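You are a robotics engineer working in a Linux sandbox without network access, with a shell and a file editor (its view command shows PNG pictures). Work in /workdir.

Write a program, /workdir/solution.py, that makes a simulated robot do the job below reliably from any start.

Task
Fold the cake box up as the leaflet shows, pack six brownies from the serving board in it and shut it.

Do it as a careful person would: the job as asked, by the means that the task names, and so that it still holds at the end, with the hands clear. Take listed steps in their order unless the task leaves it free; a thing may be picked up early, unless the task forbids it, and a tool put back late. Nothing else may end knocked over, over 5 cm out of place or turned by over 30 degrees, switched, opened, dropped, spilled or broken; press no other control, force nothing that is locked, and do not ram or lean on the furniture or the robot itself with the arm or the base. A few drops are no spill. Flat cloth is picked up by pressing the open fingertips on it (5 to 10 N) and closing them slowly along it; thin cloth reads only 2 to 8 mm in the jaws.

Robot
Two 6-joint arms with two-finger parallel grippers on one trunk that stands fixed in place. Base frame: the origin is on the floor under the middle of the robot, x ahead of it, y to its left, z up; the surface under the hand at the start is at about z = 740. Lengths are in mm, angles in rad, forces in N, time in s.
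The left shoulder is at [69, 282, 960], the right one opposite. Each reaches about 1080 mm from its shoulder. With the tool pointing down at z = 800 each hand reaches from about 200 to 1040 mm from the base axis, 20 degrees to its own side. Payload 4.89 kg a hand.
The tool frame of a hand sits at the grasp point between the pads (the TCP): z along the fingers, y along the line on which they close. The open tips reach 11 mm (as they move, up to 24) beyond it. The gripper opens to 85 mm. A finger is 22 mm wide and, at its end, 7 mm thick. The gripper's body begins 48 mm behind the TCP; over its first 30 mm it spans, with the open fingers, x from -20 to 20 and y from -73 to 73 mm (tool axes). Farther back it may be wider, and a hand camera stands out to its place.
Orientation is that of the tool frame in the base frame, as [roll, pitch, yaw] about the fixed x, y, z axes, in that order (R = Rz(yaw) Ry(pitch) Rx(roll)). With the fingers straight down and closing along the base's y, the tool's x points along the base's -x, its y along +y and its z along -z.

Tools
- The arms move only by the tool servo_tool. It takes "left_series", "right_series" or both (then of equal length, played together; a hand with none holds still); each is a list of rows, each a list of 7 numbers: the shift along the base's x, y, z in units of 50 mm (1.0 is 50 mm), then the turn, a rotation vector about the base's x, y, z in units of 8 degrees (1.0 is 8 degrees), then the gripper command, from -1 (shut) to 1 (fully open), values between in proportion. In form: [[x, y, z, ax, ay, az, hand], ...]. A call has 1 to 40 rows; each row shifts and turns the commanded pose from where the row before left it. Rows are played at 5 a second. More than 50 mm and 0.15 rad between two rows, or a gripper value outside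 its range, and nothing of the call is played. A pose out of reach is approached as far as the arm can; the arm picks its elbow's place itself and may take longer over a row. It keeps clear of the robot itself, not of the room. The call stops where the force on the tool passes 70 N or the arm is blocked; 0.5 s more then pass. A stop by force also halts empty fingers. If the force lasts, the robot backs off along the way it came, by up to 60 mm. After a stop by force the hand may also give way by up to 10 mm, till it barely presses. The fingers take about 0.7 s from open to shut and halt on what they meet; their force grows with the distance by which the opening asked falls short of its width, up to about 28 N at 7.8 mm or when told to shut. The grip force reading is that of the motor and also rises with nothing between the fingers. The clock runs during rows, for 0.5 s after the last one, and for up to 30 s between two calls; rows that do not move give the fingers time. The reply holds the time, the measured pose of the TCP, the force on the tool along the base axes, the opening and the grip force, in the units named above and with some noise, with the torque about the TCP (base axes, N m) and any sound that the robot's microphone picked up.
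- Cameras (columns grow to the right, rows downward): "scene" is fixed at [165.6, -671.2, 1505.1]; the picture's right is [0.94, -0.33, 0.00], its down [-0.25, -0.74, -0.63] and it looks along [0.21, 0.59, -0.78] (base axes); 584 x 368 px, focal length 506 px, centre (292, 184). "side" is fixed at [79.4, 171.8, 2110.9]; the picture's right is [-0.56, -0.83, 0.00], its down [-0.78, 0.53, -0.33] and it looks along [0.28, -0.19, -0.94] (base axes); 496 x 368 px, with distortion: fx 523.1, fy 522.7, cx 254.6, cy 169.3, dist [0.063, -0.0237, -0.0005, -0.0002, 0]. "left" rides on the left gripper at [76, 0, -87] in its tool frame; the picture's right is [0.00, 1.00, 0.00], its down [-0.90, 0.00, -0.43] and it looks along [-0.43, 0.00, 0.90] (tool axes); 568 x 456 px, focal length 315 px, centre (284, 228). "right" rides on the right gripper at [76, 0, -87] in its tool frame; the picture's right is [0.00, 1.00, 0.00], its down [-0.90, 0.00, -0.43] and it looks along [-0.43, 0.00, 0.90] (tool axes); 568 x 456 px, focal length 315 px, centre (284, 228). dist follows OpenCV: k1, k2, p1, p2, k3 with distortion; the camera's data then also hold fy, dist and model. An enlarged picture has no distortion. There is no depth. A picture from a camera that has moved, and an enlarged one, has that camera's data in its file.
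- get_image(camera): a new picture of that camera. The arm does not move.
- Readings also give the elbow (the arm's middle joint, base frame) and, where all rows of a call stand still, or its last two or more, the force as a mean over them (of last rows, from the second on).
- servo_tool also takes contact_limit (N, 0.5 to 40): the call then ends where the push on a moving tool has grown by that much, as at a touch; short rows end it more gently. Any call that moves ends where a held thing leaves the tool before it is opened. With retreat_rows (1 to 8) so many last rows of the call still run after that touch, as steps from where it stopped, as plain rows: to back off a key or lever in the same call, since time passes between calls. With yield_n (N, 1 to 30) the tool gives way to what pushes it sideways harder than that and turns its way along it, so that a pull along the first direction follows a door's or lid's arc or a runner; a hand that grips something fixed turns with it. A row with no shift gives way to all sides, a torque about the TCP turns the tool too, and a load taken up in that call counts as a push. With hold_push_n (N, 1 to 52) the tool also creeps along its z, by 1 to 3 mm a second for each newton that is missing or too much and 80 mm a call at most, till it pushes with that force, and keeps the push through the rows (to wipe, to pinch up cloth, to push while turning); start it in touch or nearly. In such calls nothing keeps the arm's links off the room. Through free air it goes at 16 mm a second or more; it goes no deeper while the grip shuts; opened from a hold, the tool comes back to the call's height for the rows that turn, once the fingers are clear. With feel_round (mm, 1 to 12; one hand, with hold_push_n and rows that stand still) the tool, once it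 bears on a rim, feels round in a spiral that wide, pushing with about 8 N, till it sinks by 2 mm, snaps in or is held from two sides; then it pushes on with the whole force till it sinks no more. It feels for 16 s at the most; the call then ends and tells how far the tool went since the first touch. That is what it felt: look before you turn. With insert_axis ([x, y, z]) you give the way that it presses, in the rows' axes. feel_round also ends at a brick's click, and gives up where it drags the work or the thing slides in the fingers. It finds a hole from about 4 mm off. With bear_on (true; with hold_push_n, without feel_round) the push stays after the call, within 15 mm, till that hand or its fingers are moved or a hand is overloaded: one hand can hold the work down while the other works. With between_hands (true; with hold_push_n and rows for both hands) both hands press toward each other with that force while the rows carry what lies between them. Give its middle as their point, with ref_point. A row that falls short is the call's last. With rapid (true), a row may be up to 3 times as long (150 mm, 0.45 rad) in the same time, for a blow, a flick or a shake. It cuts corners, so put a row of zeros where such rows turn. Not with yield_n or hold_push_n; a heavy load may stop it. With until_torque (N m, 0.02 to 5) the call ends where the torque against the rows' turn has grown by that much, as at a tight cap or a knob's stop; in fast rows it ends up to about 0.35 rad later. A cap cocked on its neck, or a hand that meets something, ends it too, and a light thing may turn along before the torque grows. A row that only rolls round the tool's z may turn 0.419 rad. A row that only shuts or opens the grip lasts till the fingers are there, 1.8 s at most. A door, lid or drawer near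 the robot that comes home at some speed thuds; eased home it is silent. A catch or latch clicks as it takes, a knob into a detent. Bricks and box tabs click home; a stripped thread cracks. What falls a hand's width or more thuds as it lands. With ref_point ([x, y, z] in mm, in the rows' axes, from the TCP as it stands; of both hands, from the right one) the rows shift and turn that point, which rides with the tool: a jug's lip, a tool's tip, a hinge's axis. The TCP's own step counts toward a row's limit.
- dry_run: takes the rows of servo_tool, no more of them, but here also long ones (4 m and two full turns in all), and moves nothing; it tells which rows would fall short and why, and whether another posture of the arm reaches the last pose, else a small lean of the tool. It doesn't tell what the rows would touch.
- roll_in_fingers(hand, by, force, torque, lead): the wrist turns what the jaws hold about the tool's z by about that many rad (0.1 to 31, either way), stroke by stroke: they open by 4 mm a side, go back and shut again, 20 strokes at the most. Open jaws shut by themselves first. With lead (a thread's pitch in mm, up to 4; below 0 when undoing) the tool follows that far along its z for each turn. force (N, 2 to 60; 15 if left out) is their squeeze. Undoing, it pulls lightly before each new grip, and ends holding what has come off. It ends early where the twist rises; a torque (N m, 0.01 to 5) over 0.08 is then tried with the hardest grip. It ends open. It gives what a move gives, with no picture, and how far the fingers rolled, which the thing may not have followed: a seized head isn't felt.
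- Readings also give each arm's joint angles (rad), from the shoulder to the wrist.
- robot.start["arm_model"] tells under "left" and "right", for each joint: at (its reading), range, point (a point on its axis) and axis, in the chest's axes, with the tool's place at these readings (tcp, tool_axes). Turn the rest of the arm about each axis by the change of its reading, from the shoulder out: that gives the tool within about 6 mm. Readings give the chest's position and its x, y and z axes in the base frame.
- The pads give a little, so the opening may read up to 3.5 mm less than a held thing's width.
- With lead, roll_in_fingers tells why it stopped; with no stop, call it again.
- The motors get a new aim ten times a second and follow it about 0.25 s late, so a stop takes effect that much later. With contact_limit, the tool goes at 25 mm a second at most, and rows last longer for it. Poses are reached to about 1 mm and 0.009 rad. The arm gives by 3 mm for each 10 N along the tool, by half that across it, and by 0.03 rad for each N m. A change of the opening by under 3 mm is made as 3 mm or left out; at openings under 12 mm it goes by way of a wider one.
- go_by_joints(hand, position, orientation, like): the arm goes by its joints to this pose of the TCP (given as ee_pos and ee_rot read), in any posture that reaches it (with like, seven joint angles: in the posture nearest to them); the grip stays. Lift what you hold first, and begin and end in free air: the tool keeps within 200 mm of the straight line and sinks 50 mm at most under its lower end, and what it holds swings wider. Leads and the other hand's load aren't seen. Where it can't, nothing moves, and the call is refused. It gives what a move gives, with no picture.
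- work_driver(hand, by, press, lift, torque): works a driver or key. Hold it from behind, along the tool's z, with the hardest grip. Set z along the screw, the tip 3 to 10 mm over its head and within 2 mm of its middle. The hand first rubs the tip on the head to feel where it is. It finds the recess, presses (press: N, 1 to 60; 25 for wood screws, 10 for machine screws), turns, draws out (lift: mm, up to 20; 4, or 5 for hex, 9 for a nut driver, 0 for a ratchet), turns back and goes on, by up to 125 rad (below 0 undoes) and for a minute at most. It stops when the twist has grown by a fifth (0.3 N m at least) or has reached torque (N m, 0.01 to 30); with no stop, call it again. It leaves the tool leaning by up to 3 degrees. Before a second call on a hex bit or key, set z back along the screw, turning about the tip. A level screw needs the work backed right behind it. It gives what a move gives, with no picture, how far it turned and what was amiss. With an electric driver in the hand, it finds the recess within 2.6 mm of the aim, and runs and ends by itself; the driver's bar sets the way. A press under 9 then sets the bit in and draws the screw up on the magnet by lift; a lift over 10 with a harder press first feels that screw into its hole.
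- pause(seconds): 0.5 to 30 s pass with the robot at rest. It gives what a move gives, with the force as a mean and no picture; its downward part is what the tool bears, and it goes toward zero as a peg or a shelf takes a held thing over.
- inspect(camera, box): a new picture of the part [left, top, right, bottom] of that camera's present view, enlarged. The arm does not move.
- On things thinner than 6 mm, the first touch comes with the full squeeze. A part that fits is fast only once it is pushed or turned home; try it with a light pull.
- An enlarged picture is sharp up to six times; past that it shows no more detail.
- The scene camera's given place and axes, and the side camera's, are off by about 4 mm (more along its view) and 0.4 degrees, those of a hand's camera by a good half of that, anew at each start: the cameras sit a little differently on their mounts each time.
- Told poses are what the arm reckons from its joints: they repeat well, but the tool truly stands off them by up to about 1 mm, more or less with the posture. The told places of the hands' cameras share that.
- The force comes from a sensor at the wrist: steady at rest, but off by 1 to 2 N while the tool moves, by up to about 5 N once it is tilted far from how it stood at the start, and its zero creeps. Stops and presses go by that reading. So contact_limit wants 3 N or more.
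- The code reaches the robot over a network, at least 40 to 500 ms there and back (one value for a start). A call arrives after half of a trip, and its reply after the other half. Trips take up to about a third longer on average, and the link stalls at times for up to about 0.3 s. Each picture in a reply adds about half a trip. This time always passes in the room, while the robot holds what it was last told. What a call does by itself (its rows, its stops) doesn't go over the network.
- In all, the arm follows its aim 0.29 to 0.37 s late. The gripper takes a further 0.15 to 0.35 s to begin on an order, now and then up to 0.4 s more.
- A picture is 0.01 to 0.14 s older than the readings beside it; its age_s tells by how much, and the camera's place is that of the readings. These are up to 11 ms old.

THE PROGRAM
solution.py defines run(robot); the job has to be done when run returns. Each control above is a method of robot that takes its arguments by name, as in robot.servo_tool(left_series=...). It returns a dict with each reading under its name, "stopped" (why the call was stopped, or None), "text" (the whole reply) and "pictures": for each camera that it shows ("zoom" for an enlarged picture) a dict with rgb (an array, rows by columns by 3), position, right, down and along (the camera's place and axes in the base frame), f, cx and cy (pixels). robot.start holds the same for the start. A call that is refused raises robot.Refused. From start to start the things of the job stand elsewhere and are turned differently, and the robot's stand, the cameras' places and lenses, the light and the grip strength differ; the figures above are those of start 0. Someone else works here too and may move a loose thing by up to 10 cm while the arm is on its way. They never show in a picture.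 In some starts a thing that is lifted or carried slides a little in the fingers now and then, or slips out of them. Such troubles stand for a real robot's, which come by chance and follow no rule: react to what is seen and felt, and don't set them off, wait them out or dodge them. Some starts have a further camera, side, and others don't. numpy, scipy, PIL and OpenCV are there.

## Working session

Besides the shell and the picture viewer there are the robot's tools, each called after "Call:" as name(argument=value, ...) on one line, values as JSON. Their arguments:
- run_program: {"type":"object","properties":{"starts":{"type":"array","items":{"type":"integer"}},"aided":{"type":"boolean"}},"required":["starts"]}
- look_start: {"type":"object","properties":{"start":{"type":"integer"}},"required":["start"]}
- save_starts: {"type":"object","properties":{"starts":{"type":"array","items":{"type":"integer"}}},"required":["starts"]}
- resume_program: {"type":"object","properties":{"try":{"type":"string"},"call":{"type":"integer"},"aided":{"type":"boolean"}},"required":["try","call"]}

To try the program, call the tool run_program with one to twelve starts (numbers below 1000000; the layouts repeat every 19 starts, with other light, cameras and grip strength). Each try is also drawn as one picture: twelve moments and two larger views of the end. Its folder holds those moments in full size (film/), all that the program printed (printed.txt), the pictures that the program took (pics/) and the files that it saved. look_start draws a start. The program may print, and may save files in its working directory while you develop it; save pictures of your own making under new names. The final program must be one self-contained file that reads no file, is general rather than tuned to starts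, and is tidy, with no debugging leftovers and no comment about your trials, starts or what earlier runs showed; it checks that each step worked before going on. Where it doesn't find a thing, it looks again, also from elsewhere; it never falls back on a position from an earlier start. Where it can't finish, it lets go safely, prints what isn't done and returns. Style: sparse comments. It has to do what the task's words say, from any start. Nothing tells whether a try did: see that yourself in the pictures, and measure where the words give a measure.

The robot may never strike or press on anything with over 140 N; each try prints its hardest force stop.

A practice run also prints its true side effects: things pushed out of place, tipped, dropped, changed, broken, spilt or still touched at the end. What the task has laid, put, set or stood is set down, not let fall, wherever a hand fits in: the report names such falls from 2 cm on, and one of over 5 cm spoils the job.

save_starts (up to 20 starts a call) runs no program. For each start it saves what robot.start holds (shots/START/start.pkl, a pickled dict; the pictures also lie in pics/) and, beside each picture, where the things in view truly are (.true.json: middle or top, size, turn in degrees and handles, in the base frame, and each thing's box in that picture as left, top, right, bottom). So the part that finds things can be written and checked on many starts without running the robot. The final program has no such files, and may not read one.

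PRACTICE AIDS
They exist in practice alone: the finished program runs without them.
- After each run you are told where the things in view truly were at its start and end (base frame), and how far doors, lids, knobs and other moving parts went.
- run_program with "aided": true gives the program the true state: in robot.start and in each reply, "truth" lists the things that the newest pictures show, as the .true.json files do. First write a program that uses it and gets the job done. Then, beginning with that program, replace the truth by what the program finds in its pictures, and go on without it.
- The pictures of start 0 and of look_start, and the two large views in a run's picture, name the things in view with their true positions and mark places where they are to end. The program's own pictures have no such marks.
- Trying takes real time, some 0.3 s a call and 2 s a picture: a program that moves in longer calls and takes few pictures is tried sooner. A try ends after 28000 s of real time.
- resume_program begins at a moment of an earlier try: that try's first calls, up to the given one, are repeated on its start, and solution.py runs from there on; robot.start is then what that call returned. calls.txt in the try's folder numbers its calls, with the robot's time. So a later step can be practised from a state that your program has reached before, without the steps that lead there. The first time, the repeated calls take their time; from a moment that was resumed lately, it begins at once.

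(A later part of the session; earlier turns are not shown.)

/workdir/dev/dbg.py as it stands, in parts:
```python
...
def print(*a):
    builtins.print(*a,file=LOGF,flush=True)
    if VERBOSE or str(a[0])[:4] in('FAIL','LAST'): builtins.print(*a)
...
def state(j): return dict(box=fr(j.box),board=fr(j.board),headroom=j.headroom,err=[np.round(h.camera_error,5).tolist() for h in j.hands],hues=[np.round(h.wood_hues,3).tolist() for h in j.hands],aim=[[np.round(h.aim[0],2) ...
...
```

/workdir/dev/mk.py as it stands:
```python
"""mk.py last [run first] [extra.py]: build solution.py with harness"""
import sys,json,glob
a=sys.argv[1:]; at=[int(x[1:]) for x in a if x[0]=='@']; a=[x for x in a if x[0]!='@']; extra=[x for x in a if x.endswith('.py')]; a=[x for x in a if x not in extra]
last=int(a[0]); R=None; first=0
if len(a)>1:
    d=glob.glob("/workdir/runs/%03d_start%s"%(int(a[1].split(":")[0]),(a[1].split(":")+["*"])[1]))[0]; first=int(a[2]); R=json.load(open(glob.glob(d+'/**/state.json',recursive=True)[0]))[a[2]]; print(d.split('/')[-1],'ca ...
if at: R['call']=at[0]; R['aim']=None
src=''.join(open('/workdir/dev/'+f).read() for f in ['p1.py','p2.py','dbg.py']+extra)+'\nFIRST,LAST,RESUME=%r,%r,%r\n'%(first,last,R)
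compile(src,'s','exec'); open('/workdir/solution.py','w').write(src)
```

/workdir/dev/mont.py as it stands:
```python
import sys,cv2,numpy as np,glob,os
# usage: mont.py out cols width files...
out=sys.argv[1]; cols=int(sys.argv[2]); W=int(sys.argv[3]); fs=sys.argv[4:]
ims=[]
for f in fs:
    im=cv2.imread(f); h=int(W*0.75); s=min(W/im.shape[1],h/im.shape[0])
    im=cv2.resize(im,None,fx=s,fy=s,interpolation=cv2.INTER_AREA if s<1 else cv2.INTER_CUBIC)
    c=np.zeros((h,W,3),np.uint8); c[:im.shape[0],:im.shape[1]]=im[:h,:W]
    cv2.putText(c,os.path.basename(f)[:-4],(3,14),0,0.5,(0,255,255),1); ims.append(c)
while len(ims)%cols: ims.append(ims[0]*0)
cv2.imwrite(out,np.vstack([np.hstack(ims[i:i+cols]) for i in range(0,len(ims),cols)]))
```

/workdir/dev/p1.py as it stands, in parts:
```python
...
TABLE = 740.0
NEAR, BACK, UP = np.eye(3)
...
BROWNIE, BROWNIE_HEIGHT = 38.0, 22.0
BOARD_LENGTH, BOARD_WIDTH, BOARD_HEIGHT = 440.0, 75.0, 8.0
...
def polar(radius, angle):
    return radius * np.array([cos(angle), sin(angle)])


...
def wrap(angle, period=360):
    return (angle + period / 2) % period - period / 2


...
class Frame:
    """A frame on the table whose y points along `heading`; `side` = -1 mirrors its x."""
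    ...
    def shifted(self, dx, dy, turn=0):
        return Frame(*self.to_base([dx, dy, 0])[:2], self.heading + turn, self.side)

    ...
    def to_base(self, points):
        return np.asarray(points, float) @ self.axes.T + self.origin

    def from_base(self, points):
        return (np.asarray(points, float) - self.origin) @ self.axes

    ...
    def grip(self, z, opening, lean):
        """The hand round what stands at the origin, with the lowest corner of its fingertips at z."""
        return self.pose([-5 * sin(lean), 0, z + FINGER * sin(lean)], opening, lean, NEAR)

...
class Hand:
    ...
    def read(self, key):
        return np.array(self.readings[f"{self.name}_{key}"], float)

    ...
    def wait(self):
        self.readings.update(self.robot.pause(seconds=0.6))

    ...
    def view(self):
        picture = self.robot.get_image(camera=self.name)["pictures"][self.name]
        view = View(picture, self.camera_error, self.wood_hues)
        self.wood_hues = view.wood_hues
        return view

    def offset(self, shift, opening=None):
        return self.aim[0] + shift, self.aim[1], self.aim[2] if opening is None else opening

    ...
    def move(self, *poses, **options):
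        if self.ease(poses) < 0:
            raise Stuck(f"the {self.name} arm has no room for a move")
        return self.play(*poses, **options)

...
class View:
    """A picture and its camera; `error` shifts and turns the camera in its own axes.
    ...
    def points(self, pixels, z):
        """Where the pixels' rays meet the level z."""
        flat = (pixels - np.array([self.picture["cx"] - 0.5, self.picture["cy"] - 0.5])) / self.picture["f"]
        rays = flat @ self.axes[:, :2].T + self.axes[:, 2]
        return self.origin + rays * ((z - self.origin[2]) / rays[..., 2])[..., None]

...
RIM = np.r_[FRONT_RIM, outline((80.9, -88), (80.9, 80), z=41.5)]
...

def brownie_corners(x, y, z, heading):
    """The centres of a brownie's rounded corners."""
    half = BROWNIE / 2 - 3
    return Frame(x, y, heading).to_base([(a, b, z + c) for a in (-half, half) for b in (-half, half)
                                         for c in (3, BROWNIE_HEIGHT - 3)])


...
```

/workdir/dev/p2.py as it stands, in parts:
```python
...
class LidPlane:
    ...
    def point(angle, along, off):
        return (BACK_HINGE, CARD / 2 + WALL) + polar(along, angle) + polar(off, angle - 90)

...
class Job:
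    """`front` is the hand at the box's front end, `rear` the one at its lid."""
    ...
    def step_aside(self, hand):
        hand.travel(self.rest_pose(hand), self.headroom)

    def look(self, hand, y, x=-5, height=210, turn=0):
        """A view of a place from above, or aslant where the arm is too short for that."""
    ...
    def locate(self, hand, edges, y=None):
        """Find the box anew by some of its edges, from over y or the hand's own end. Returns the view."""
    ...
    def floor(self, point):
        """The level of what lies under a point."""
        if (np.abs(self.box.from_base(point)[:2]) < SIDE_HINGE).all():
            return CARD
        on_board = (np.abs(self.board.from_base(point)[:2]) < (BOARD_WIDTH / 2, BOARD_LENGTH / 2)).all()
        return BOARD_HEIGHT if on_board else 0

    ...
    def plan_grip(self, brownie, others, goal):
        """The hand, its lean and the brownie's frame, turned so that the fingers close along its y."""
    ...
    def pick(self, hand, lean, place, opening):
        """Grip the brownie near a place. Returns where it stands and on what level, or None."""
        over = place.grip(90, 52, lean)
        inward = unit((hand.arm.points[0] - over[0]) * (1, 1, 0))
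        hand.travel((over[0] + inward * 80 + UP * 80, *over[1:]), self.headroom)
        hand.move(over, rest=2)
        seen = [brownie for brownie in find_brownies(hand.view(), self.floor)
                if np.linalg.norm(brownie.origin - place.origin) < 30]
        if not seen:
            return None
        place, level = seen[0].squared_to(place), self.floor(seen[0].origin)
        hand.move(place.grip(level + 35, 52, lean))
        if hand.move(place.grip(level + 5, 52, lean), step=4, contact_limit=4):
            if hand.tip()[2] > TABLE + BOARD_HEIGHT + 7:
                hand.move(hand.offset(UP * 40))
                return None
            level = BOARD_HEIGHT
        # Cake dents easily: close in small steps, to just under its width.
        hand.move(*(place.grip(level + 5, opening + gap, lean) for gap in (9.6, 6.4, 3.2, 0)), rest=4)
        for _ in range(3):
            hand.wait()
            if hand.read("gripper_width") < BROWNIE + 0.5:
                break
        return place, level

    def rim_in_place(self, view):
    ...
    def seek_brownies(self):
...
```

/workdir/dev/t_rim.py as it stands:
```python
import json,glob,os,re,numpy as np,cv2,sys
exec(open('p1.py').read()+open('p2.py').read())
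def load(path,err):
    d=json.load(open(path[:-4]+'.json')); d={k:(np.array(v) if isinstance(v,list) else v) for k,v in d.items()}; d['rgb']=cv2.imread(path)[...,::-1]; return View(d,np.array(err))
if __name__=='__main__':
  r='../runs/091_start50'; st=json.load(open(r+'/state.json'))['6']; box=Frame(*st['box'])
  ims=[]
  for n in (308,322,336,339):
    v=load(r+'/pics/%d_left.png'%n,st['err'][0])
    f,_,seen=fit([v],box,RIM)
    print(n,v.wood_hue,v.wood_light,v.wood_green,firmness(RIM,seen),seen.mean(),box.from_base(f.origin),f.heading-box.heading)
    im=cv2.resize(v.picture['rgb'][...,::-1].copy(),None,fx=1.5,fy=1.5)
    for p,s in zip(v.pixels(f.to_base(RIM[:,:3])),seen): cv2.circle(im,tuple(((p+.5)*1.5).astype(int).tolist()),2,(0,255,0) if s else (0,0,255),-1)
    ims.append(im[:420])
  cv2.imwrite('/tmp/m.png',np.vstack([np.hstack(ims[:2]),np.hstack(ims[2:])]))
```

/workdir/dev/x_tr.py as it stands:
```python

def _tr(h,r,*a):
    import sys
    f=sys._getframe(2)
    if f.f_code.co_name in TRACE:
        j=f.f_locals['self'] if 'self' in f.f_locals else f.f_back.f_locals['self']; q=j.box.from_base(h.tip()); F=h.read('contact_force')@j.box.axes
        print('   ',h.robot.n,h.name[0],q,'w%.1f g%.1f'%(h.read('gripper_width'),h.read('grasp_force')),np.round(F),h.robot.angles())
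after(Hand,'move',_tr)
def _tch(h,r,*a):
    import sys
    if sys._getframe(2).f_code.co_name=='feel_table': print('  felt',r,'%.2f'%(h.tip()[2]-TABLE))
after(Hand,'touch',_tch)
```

```bash
cd /workdir; grep -rl -i "dent\b\|dented\|squash\|crush" runs --include=*.txt | head; ls runs/110_start68; grep -n "BROWNIE - \|opening = " dev/p2_0*.py dev/p2_old.py | cut -c1-170
```

```text
calls.txt
film
film.png
log.txt
pics
printed.txt
solution.py
state.json
dev/p2_075.py:448:        opening = hand.aim[2]
dev/p2_084.py:468:        opening = hand.aim[2]
dev/p2_091.py:505:            opening = BROWNIE - min(3, 1.5 + 0.4 * misses)
dev/p2_097.py:544:            held = self.pick(hand, lean, place, BROWNIE - min(3, 1.5 + 0.4 * misses))
```

```bash
cd /workdir
grep -n "DONE" runs/110_start68/log.txt | cut -c1-70; cat > dev/x_a.py <<'E'
VERBOSE=True
TRACE=[]
def probe(self):
    hand=self.front
    for w in (44,41,38,35,32,29):
        hand.move(hand.offset(0,w),rest=4); hand.wait()
        print(w,hand.read('gripper_width'),hand.read('grasp_force'))
    hand.move(hand.offset(0,52),rest=4)
    hand.move(hand.offset(UP*80),rest=4); hand.view()
    print(self.robot.br[:2])
Job.pack=probe
E
python dev/mk.py 6 110:68 6 @226 x_tr.py x_roll.py x_a.py
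```

```text
6:DONE 0 finding the things call 25 t42 
18:DONE 1 folding the sides call 86 t216 Lfe=-15 Ls=86 Rbe=-13 Rfe=-13
45:DONE 2 folding the ears call 125 t318 Lbe=83 Lfe=79 Ls=86 Rbe=80 Rf
74:DONE 3 rolling the front wall call 159 t427 fw=89 inw=89 Lbe=83 Ls=
78:DONE 4 folding the back wall call 175 t472 fw=89 inw=92 Lbe=83 Lfe=
83:DONE 5 folding the lid's wings and flap call 215 t590 bw=32 Lbe=83 
110_start68 call 215
```

Call:
resume_program(try="110_start68", call=226, aided=true)

```text
start 68: the program ran to its end; ended at 630 s after 16 calls; force stops 0; side effects: brownie broken; picture: runs/114_start68/film.png
truly, at the start (base frame, mm): cake box middle [423.0, -108.0, 741.0], turned -147.0 degrees; brownie middle [634.0, 181.0, 759.0], turned -83.0 degrees; cake box inside top [424.0, -109.0, 743.0], turned -147.0 degrees; brownie middle [664.0, -178.0, 759.0], turned -84.0 degrees; brownie middle [648.0, -35.0, 759.0], turned -81.0 degrees; brownie middle [649.0, 37.0, 759.0], turned -85.0 degrees; brownie middle [656.0, -107.0, 759.0], turned -88.0 degrees; brownie middle [642.0, 109.0, 759.0], turned -90.0 degrees; snowman head middle [653.0, 413.0, 767.0], turned -90.0 degrees; cake box lid flap middle [590.0, -361.0, 741.0], turned to 0.0 degrees (shut 90.0, open 0.0); snowman body middle [653.0, 463.0, 766.0], turned -90.0 degrees; fence panel middle [705.0, 438.0, 766.0], turned -90.0 degrees; wafer roll middle [594.0, 485.0, 762.0], turned 0.0 degrees; fir tree middle [749.0, 438.0, 790.0], turned -90.0 degrees; cake box left lid wing middle [615.0, -232.0, 741.0], turned to 0.0 degrees (shut 90.0, open 0.0); cake box lid middle [537.0, -281.0, 741.0], turned to 0.0 degrees (shut 90.0, open 0.0)
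truly, at the end (base frame, mm): cake box middle [457.0, -4.0, 741.0], turned -175.0 degrees; brownie middle [634.0, 180.0, 759.0], turned -83.0 degrees; cake box inside top [457.0, -6.0, 743.0], turned -175.0 degrees; brownie middle [664.0, -178.0, 759.0], turned -84.0 degrees; brownie middle [649.0, -35.0, 759.0], turned -81.0 degrees; brownie middle [650.0, 37.0, 759.0], turned -85.0 degrees; brownie middle [657.0, -106.0, 759.0], turned -88.0 degrees; brownie middle [642.0, 109.0, 759.0], turned -90.0 degrees; cake box left front ear middle [507.0, 84.0, 761.0], turned to 89.5 degrees (shut 90.0, open 0.0); serving board middle [651.0, 1.0, 744.0], turned -86.0 degrees; cake box lid flap middle [481.0, -265.0, 861.0], turned to 52.1 degrees (shut 90.0, open 0.0); cake box left side middle [539.0, 3.0, 761.0], turned to 88.8 degrees (shut 90.0, open 0.0); cake box wall top middle [449.0, 79.0, 781.0], turned to 86.5 degrees (shut 90.0, open 0.0); cake box front wall middle [449.0, 82.0, 761.0], turned to 89.2 degrees (shut 90.0, open 0.0); cake box inner wall middle [450.0, 75.0, 762.0], turned to 92.4 degrees (shut 90.0, open 0.0); cake box right front ear middle [392.0, 73.0, 761.0], turned to 89.5 degrees (shut 90.0, open 0.0)
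truly, parts that move: cake box lid flap turns from 90 (shut) to 0 (open) degrees: 0 at the start, 0 to 100 on the way, 52.1 at the end; cake box left lid wing turns from 90 (shut) to 0 (open) degrees: 0 at the start, 0 to 172 on the way, 93.3 at the end; cake box lid turns from 90 (shut) to 0 (open) degrees: 0 at the start, -0.6 to 0.8 on the way, -0.6 at the end; cake box right lid wing turns from 90 (shut) to 0 (open) degrees: 0 at the start, 0 to 172 on the way, 93.4 at the end; cake box left back ear turns from 90 (shut) to 0 (open) degrees: 0 at the start, -32 to 160.4 on the way, 82.8 at the end; cake box back wall turns from 90 (shut) to 0 (open) degrees: -0 at the start, -0.5 to 90.3 on the way, 31.6 at the end; cake box left front ear turns from 90 (shut) to 0 (open) degrees: 0 at the start, -32 to 153.3 on the way, 89.5 at the end; cake box right back ear turns from 90 (shut) to 0 (open) degrees: 0 at the start, -30.4 to 154.3 on the way, 81.9 at the end
44 44.0 0.1
41 40.8 0.0
38 38.0 0.2
35 35.6 2.1
  STOP 236 stopped in row 5 (left hand): the held thing left the tool; the commanded pose is now the measured one
32 32.4 0.0
29 29.2 2.9
[{'name': 'brownie', 'centre': [634.0, 180.0, 759.0], 'size': [38.0, 38.0, 22.0], 'yaw': -83.0, 'tilt': 0, 'foot_top_z': [748.0, 770.0]}, {'name': 'brownie', 'centre': [664.0, -178.0, 759.0], 'size': [38.0, 38.0, 22.0], 'yaw': -84.0, 'tilt': 0, 'foot_top_z': [748.0, 770.0]}]
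LAST 6 packing the brownies call 242 t630 fw=89 inw=92 Lfe=90 Ls=89 lidflap=52 wtop=86
```

```bash
cd /workdir; cat > dev/x_a.py <<'E'
VERBOSE=True
TRACE=[]
def probe(self):
    hand=self.front
    def go(*ws,rest=4):
        hand.move(*(hand.offset(0,w) for w in ws),rest=rest); hand.wait()
        return '%.1f/%.1f'%(hand.read('gripper_width'),hand.read('grasp_force'))
    for start,w in ((52,36),(43,36),(39.5,36),(43,35.5),(43,35),(43,34.5),(43,34)):
        out=[]
        for _ in range(4):
            go(52); go(start); out.append(go(w))
        print(start,w,out)
    hand.move(hand.offset(0,52),rest=4)
Job.pack=probe
E
python dev/mk.py 6 110:68 6 @226 x_tr.py x_roll.py x_a.py
```

```text
110_start68 call 215
```

Call:
resume_program(try="110_start68", call=226)

```text
start 68: the program ran to its end; ended at 884 s after 170 calls; force stops 0; side effects: none; picture: runs/115_start68/film.png
truly, at the start (base frame, mm): cake box middle [423.0, -108.0, 741.0], turned -147.0 degrees; brownie middle [634.0, 181.0, 759.0], turned -83.0 degrees; cake box inside top [424.0, -109.0, 743.0], turned -147.0 degrees; brownie middle [664.0, -178.0, 759.0], turned -84.0 degrees; brownie middle [648.0, -35.0, 759.0], turned -81.0 degrees; brownie middle [649.0, 37.0, 759.0], turned -85.0 degrees; brownie middle [656.0, -107.0, 759.0], turned -88.0 degrees; brownie middle [642.0, 109.0, 759.0], turned -90.0 degrees; snowman head middle [653.0, 413.0, 767.0], turned -90.0 degrees; cake box lid flap middle [590.0, -361.0, 741.0], turned to 0.0 degrees (shut 90.0, open 0.0); snowman body middle [653.0, 463.0, 766.0], turned -90.0 degrees; fence panel middle [705.0, 438.0, 766.0], turned -90.0 degrees; wafer roll middle [594.0, 485.0, 762.0], turned 0.0 degrees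; fir tree middle [749.0, 438.0, 790.0], turned -90.0 degrees; cake box left lid wing middle [615.0, -232.0, 741.0], turned to 0.0 degrees (shut 90.0, open 0.0); cake box lid middle [537.0, -281.0, 741.0], turned to 0.0 degrees (shut 90.0, open 0.0)
truly, at the end (base frame, mm): cake box middle [457.0, -4.0, 741.0], turned -175.0 degrees; brownie middle [634.0, 180.0, 759.0], turned -83.0 degrees; cake box inside top [457.0, -6.0, 743.0], turned -175.0 degrees; brownie middle [664.0, -178.0, 759.0], turned -84.0 degrees; brownie middle [649.0, -35.0, 759.0], turned -81.0 degrees; brownie middle [650.0, 37.0, 759.0], turned -85.0 degrees; brownie middle [657.0, -107.0, 759.0], turned -88.0 degrees; brownie middle [642.0, 109.0, 759.0], turned -90.0 degrees; serving board middle [651.0, 1.0, 744.0], turned -86.0 degrees; cake box left side middle [539.0, 3.0, 761.0], turned to 88.8 degrees (shut 90.0, open 0.0); cake box front wall middle [449.0, 82.0, 761.0], turned to 89.2 degrees (shut 90.0, open 0.0); cake box wall top middle [449.0, 79.0, 781.0], turned to 86.5 degrees (shut 90.0, open 0.0); cake box inner wall middle [450.0, 75.0, 762.0], turned to 92.4 degrees (shut 90.0, open 0.0); cake box lid flap middle [481.0, -265.0, 861.0], turned to 52.1 degrees (shut 90.0, open 0.0); fence panel middle [705.0, 438.0, 766.0], turned -90.0 degrees; fir tree middle [749.0, 438.0, 790.0], turned -90.0 degrees
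truly, parts that move: cake box lid flap turns from 90 (shut) to 0 (open) degrees: 0 at the start, 0 to 52.1 on the way, 52.1 at the end; cake box left lid wing turns from 90 (shut) to 0 (open) degrees: 0 at the start, 0 to 0 on the way, 0 at the end; cake box lid turns from 90 (shut) to 0 (open) degrees: 0 at the start, 0 to 0 on the way, 0 at the end; cake box left side turns from 90 (shut) to 0 (open) degrees: 88.8 at the start, 88.8 to 88.8 on the way, 88.8 at the end; cake box front wall turns from 90 (shut) to 0 (open) degrees: 89.2 at the start, 89.2 to 89.2 on the way, 89.2 at the end; cake box wall top turns from 90 (shut) to 0 (open) degrees: 86.5 at the start, 86.5 to 86.5 on the way, 86.5 at the end; cake box inner wall turns from 90 (shut) to 0 (open) degrees: 92.4 at the start, 92.4 to 92.4 on the way, 92.4 at the end
  STOP 238 stopped in row 5 (left hand): the held thing left the tool; the commanded pose is now the measured one
52 36 ['36.4/0.8', '36.4/0.8', '36.8/0.1', '36.8/0.1']
43 36 ['36.8/0.2', '36.0/1.5', '36.8/0.9', '36.8/0.1']
39.5 36 ['36.8/0.1', '36.8/0.2', '36.0/1.1', '36.8/1.3']
43 35.5 ['36.0/1.1', '36.4/0.6', '36.0/0.9', '36.4/0.9']
  STOP 346 stopped in row 5 (left hand): the held thing left the tool; the commanded pose is now the measured one
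43 35 ['35.6/1.0', '35.2/0.9', '35.6/0.8', '35.6/1.1']
  STOP 358 stopped in row 5 (left hand): the held thing left the tool; the commanded pose is now the measured one
43 34.5 ['34.8/1.1', '36.0/0.0', '35.6/0.5', '34.8/0.8']
43 34 ['34.4/0.9', '32.8/1.5', '34.0/0.8', '34.4/0.8']
LAST 6 packing the brownies call 396 t884
```

```bash
cd /workdir; python - <<'E'
s=open('dev/p2.py').read()
old=s[s.index("        # Cake dents easily"):s.index("        return place, level\n")]
new='''        # Cake dents easily: close in small steps, to just under its width.
        for _ in range(3):
            hand.move(*(place.grip(level + 5, opening + gap, lean) for gap in (9.6, 6.4, 3.2, 0)), rest=4)
            hand.wait()
            if hand.read("gripper_width") < BROWNIE - 0.6:
                break
'''
s=s.replace(old,new)
open('dev/p2.py','w').write(s)
E
cat > dev/x_a.py <<'E'
VERBOSE=True
TRACE=[]
DROPS=[(81+12,-50),(81+3,0),(81-6,50),(-81+14,-50),(-81+8,0),(-81+2,50)]
def probe(self):
    hand=self.front
    self.locate(hand,RIM,0)
    for x,y in DROPS:
        found=[b for b in self.seek_brownies() if self.floor(b.origin)==BOARD_HEIGHT]
        found.sort(key=lambda b:self.box.from_base(b.origin)[1])
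        hand,lean,place=self.plan_grip(found[0],found[1:],self.box)
        self.step_aside(hand.other)
        place,level=self.pick(hand,lean,place,36.5)
        hand.move(place.grip(53,36.5,lean),self.box.shifted(x,y).grip(53,36.5,lean),step=20,rest=2)
        hand.move(hand.offset(0,46),rest=4); hand.move(hand.offset(UP*60))
    for y in (-30,30):
      for x in (-60,40):
        self.look(self.front,y,x)
    print(self.robot.br)
    for b in self.robot.br: print(self.box.from_base(b['centre']),b['tilt'],'%.0f'%wrap(b['yaw']-self.box.heading))
Job.pack=probe
E
python dev/mk.py 6 110:68 6 x_tr.py x_roll.py x_a.py; sed -i 's/^def _tr(h,r,\*a):/def _tr(h,r,*a):/' dev/x_tr.py
```

```text
110_start68 call 215
```

Call:
resume_program(try="110_start68", call=215, aided=true)

```text
start 68: the program ran to its end; ended at 752 s after 97 calls; force stops 0; side effects: brownie was let fall 2 cm into its place; brownie was let fall 3 cm into its place; brownie was let fall 3 cm into its place; brownie was let fall 2 cm into its place; brownie was let fall 3 cm into its place; brownie was let fall 4 cm into its place; picture: runs/116_start68/film.png
truly, at the start (base frame, mm): cake box middle [423.0, -108.0, 741.0], turned -147.0 degrees; brownie middle [634.0, 181.0, 759.0], turned -83.0 degrees; cake box inside top [424.0, -109.0, 743.0], turned -147.0 degrees; brownie middle [664.0, -178.0, 759.0], turned -84.0 degrees; brownie middle [648.0, -35.0, 759.0], turned -81.0 degrees; brownie middle [649.0, 37.0, 759.0], turned -85.0 degrees; brownie middle [656.0, -107.0, 759.0], turned -88.0 degrees; brownie middle [642.0, 109.0, 759.0], turned -90.0 degrees; snowman head middle [653.0, 413.0, 767.0], turned -90.0 degrees; cake box lid flap middle [590.0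, -361.0, 741.0], turned to 0.0 degrees (shut 90.0, open 0.0); snowman body middle [653.0, 463.0, 766.0], turned -90.0 degrees; fence panel middle [705.0, 438.0, 766.0], turned -90.0 degrees; wafer roll middle [594.0, 485.0, 762.0], turned 0.0 degrees; fir tree middle [749.0, 438.0, 790.0], turned -90.0 degrees; cake box left lid wing middle [615.0, -232.0, 741.0], turned to 0.0 degrees (shut 90.0, open 0.0); cake box lid middle [537.0, -281.0, 741.0], turned to 0.0 degrees (shut 90.0, open 0.0)
truly, at the end (base frame, mm): cake box middle [457.0, -4.0, 741.0], turned -175.0 degrees; brownie middle [348.0, 40.0, 759.0], turned -88.0 degrees; cake box inside top [457.0, -6.0, 743.0], turned -175.0 degrees; brownie middle [362.0, -14.0, 759.0], turned -85.0 degrees; brownie middle [398.0, -61.0, 762.0], turned -85.0 degrees; brownie middle [500.0, 49.0, 762.0], turned -85.0 degrees; brownie middle [487.0, -3.0, 754.0], turned -85.0 degrees; brownie middle [528.0, -51.0, 762.0], turned -85.0 degrees; cake box right side middle [376.0, -12.0, 761.0], turned to 88.7 degrees (shut 90.0, open 0.0); cake box right back ear middle [405.0, -96.0, 761.0], turned to 81.9 degrees (shut 90.0, open 0.0); cake box lid flap middle [481.0, -265.0, 860.0], turned to 52.0 degrees (shut 90.0, open 0.0); cake box right lid wing middle [398.0, -195.0, 818.0], turned to 93.4 degrees (shut 90.0, open 0.0); cake box wall top middle [450.0, 79.0, 781.0], turned to 86.5 degrees (shut 90.0, open 0.0); cake box lid middle [474.0, -194.0, 804.0], turned to -0.9 degrees (shut 90.0, open 0.0); cake box back wall middle [467.0, -107.0, 752.0], turned to 31.6 degrees (shut 90.0, open 0.0); cake box left back ear middle [525.0, -85.0, 761.0], turned to 82.8 degrees (shut 90.0, open 0.0)
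truly, parts that move: cake box lid flap turns from 90 (shut) to 0 (open) degrees: 0 at the start, 0 to 100 on the way, 52 at the end; cake box left lid wing turns from 90 (shut) to 0 (open) degrees: 0 at the start, 0 to 172 on the way, 93.3 at the end; cake box lid turns from 90 (shut) to 0 (open) degrees: 0 at the start, -0.9 to 0.8 on the way, -0.9 at the end; cake box right lid wing turns from 90 (shut) to 0 (open) degrees: 0 at the start, 0 to 172 on the way, 93.4 at the end; cake box left back ear turns from 90 (shut) to 0 (open) degrees: 0 at the start, -32 to 160.4 on the way, 82.8 at the end; cake box back wall turns from 90 (shut) to 0 (open) degrees: -0 at the start, -0.5 to 90.3 on the way, 31.6 at the end; cake box left front ear turns from 90 (shut) to 0 (open) degrees: 0 at the start, -32 to 153.3 on the way, 89.5 at the end; cake box right back ear turns from 90 (shut) to 0 (open) degrees: 0 at the start, -30.4 to 154.3 on the way, 81.9 at the end
  loc 218 l [-0.9 -0.6] -0.3 f18 fw=89 inw=92 Lbe=83 Lfe=90 Ls=89 lidflap=52 Rs=89 wtop=86
  plan left 0 1 [-192.1 -167.9    0. ]
  STOP 228 stopped in row 8 (left hand): the held thing left the tool; the commanded pose is now the measured one
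  plan left 0 -5 [-194.3  -95.9    0. ]
  plan left 0 -1 [-195.5  -24.2    0. ]
  STOP 256 stopped in row 8 (left hand): the held thing left the tool; the commanded pose is now the measured one
  plan left 0 5 [-188.3   48.5    0. ]
  STOP 270 stopped in row 8 (left hand): the held thing left the tool; the commanded pose is now the measured one
  plan left 0 -3 [-189.7  120.7    0. ]
  plan left 0 -0 [-191.   192.3    0. ]
[{'name': 'brownie', 'centre': [348.0, 40.0, 759.0], 'size': [38.0, 38.0, 22.0], 'yaw': -88.0, 'tilt': 90, 'foot_top_z': [740.0, 778.0]}, {'name': 'brownie', 'centre': [362.0, -14.0, 759.0], 'size': [38.0, 38.0, 22.0], 'yaw': -85.0, 'tilt': 90, 'foot_top_z': [740.0, 778.0]}, {'name': 'brownie', 'centre': [398.0, -61.0, 762.0], 'size': [38.0, 38.0, 22.0], 'yaw': -85.0, 'tilt': 90, 'foot_top_z': [743.0, 781.0]}, {'name': 'brownie', 'centre': [500.0, 49.0, 762.0], 'size': [38.0, 38.0, 22.0], 'yaw': -85.0, 'tilt': 90, 'foot_top_z': [743.0, 781.0]}, {'name': 'brownie', 'centre': [487.0, -3.0, 754.0], 'size': [38.0, 38.0, 22.0], 'yaw': -85.0, 'tilt': 180, 'foot_top_z': [743.0, 765.0]}, {'name': 'brownie', 'centre': [528.0, -51.0, 762.0], 'size': [38.0, 38.0, 22.0], 'yaw': -85.0, 'tilt': 90, 'foot_top_z': [743.0, 781.0]}]
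[103.5 -54.5  19. ] 90 -3
[94.6  0.6 19. ] 90 -0
[63.1 50.7 22. ] 90 -0
[-48.6 -49.4  22. ] 90 -0
[-30.9   1.2  14. ] 180 -0
[-67.3  52.8  22. ] 90 -0
LAST 6 packing the brownies call 312 t751 bw=32 Lbe=83 lid=-1 lidflap=52 Rbe=82 Rlidwg=93 Rs=89 wtop=86
```

```bash
cd /workdir/dev; ls ../runs/116_start68/pics | grep png | tail -5; python mont.py /tmp/m.png 2 800 $(ls ../runs/116_start68/pics/*.png | tail -4)
```

```text
347_left.png
356_left.png
358_left.png
360_left.png
362_left.png
```

View /tmp/m.png

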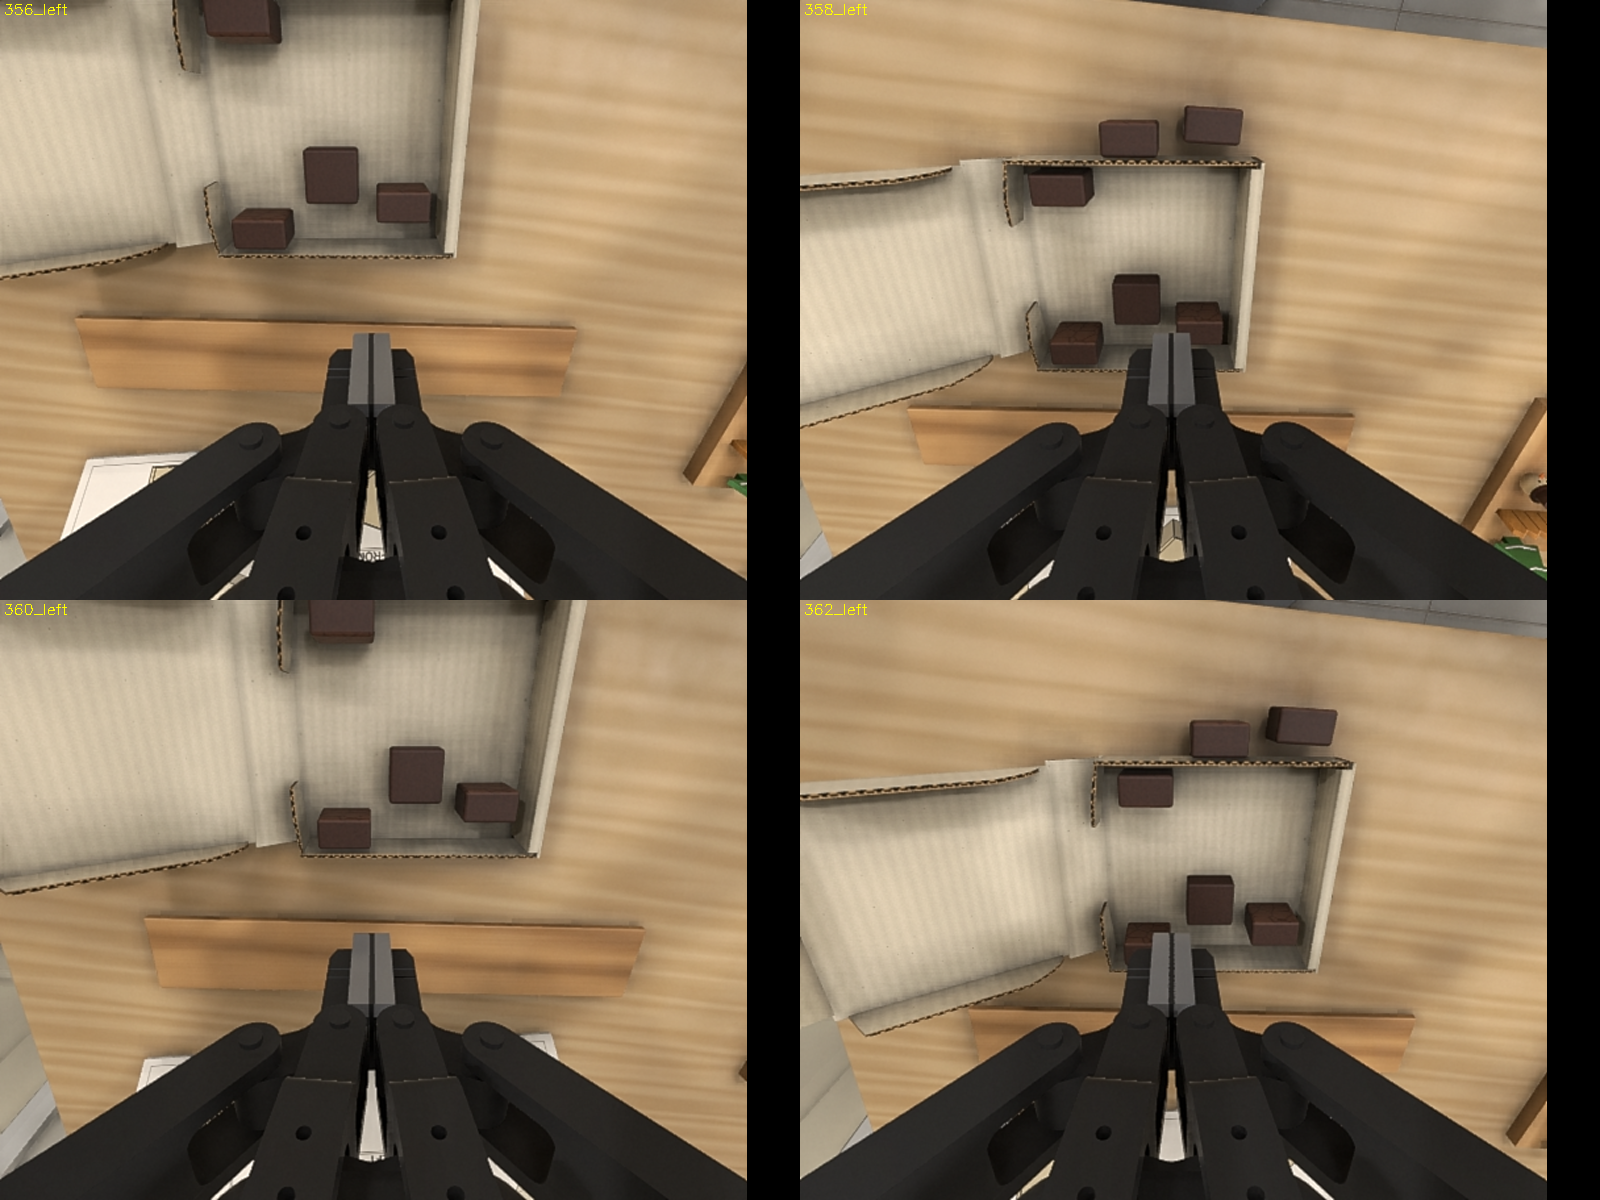

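```bash
cd /workdir/dev; python - <<'E'
s=open('p1.py').read()
old=s[s.index('def brownie_corners('):]
new='''class Brownie(Frame):
    """A brownie on the level z. If it stands on a side, it is thin along its x."""

    def __init__(self, x, y, heading, z, stands):
        super().__init__(x, y, heading)
        self.level, self.stands = z, stands
        self.size = np.array([BROWNIE_HEIGHT, BROWNIE, BROWNIE] if stands else [BROWNIE, BROWNIE, BROWNIE_HEIGHT])

    def corners(self):
        """The centres of its rounded corners."""
        middle = UP * (self.level + self.size[2] / 2)
        return self.to_base(middle + np.array(list(product((-1, 1), repeat=3))) * (self.size / 2 - 3))


def find_brownies(view, floor=lambda point: BOARD_HEIGHT):
    """The brownies in a view, fitted to their outlines; `floor` gives the level under a point."""
    tops = view.cake > 0
    mask = (tops | (view.light < view.wood_light - 1.45)).astype(np.uint8)
    for operation in (cv2.MORPH_CLOSE, cv2.MORPH_OPEN):
        mask = cv2.morphologyEx(mask, operation, np.ones((3, 3)))
    count, labels = cv2.connectedComponents(mask)
    directions, found = polar(1, np.arange(0, 360, 10)), []
    for label in np.flatnonzero(np.bincount(labels[tops], minlength=count)[1:] > 30) + 1:
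        pixels = np.argwhere(labels == label)[:, ::-1].astype(float)
        middle = view.points(pixels.mean(0), TABLE + 20)
        scale = (middle - view.origin) @ view.axes[:, 2] / view.picture["f"]
        if not (scale > 0 and 0.4 < len(pixels) * (scale / BROWNIE) ** 2 < 3):
            continue
        z, extent = floor(middle), (pixels @ directions).max(0)

        def misfit(values, stands):
            corners = view.pixels(Brownie(*values[:3], z, stands).corners())
            return np.r_[(extent - (corners @ directions).max(0)) * scale - values[3], 2 * (values[3] - 2)]

        fits = [(least_squares(misfit, [*middle[:2], turn, 2], loss="soft_l1", args=[stands]), stands)
                for stands, turns in ((False, (0, 30, 60)), (True, (0, 45, 90, 135))) for turn in turns]
        DBG.append((middle,scale,[min((f for f in fits if f[1]==k),key=lambda f:f[0].cost)[0] for k in (0,1)]))
        best, stands = min(fits, key=lambda each: each[0].cost)
        if best.fun.std() < 0.8 + scale / 2 and abs(best.x[3] - 2) < 1.5 + scale:
            found.append(Brownie(*best.x[:3], z, stands))
    return found
DBG=[]
'''
open('p1.py','w').write(s.replace(old,new))
E
cat > t_st.py <<'E'
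from t_rim import *
np.set_printoptions(precision=1,suppress=True,linewidth=200)
def setup(run,step='6'):
    st=json.load(open(run+'/state.json'))[step]
    j=Job.__new__(Job); j.box,j.board=Frame(*st['box']),Frame(*st['board']); return j,st
def lv(p,st):
    k=0 if 'left' in p else 1
    d=json.load(open(p[:-4]+'.json')); d={k:(np.array(v) if isinstance(v,list) else v) for k,v in d.items()}; d['rgb']=cv2.imread(p)[...,::-1]
    return View(d,np.array(st['err'][k]),st['hues'][k])
if __name__=='__main__':
    j,st=setup('../runs/110_start68'); ims=[]
    for n in (356,358,360,362):
        v=lv('../runs/116_start68/pics/%d_left.png'%n,st); DBG.clear()
        f=find_brownies(v,j.floor); print(n,len(f))
        for m,sc,(a,b) in DBG: print('  ',j.box.from_base(m)[:2],'sc%.2f'%sc,'flat %.1f sd%.2f o%.1f'%(a.cost,a.fun.std(),a.x[3]),'stand %.1f sd%.2f o%.1f'%(b.cost,b.fun.std(),b.x[3]),j.box.from_base([*b.x[:2],0])[:2],'%.0f'%wrap(b.x[2]-j.box.heading,180))
        ims.append(np.uint8(np.maximum(v.cake*255,(v.light<v.wood_light-1.45)*110))[:330])
    cv2.imwrite('/tmp/m.png',np.vstack([np.hstack(ims[:2]),np.hstack(ims[2:])]))
E
python t_st.py
```

```text
356 4
   [64.1 53. ] sc0.81 flat 101.5 sd4.23 o-2.0 stand 11.5 sd0.94 o1.5 [63.5 51.4] 2
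   [-28.    0.4] sc0.94 flat 0.4 sd0.15 o1.8 stand 53.2 sd2.67 o5.7 [-27.   -0.6] -5
   [-47.3 -53. ] sc0.96 flat 68.1 sd3.03 o-1.0 stand 11.2 sd0.88 o2.5 [-46.6 -52.4] -1
   [-68.5  53.5] sc0.99 flat 54.4 sd2.73 o-0.7 stand 3.5 sd0.45 o2.1 [-67.4  52.2] -1
   [-318.9  -22.4] sc1.34 flat 362.6 sd14.93 o33.5 stand 273.5 sd13.22 o34.8 [-326.3  -18.4] -82
358 4
   [105.2 -54.2] sc0.89 flat 61.9 sd3.01 o-2.5 stand 2.0 sd0.34 o2.0 [105.6 -53.3] -1
   [96.1  2.5] sc0.91 flat 62.2 sd2.90 o-2.3 stand 0.9 sd0.22 o2.1 [96.6  1.6] -1
   [63.6 53.6] sc0.95 flat 61.3 sd3.16 o0.9 stand 22.4 sd1.46 o3.4 [65.5 52.7] -4
   [-26.8   0. ] sc1.07 flat 1.8 sd0.32 o1.5 stand 20.0 sd1.33 o3.3 [-25.1  -0.5] -2
   [-47.9 -55.2] sc1.10 flat 66.5 sd3.07 o2.2 stand 33.3 sd1.80 o2.3 [-46.3 -55.2] -6
   [-69.9  52.6] sc1.13 flat 35.2 sd1.85 o1.2 stand 3.4 sd0.45 o2.0 [-68.  51.] 0
360 4
   [63.4 51.6] sc0.81 flat 93.0 sd3.94 o-3.5 stand 14.7 sd1.05 o1.2 [62.7 50.9] 1
   [-28.4   0.5] sc0.94 flat 1.8 sd0.32 o1.9 stand 54.8 sd2.76 o5.8 [-27.5   1.2] 8
   [-47.2 -52.6] sc0.96 flat 62.4 sd3.02 o-1.1 stand 2.1 sd0.35 o2.0 [-46.4 -51.1] 2
   [-68.8  51.8] sc0.99 flat 40.5 sd2.13 o-0.8 stand 1.9 sd0.32 o2.3 [-67.5  50.9] 1
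   [-322.4   29.6] sc1.34 flat 527.4 sd18.26 o27.0 stand 392.1 sd14.90 o28.0 [-330.4   32.3] -90
362 5
   [105.6 -54. ] sc0.89 flat 77.2 sd3.40 o-1.4 stand 3.0 sd0.43 o2.1 [105.6 -53. ] 0
   [96.3 -0.3] sc0.90 flat 60.5 sd2.83 o-2.1 stand 2.9 sd0.41 o2.2 [96.6  0.5] 2
   [63.3 51.4] sc0.95 flat 49.3 sd2.50 o-1.7 stand 2.0 sd0.34 o2.1 [64.4 50.6] 0
   [-26.5   0.4] sc1.07 flat 3.5 sd0.49 o0.9 stand 20.6 sd1.33 o2.7 [-24.7   0.8] 4
   [-48.2 -52.8] sc1.10 flat 41.7 sd2.08 o0.4 stand 2.3 sd0.36 o1.7 [-46.4 -51.3] 1
   [-64.7  56.6] sc1.12 flat 57.6 sd2.74 o-0.5 stand 47.1 sd2.86 o0.5 [-65.6  52.1] 5
```

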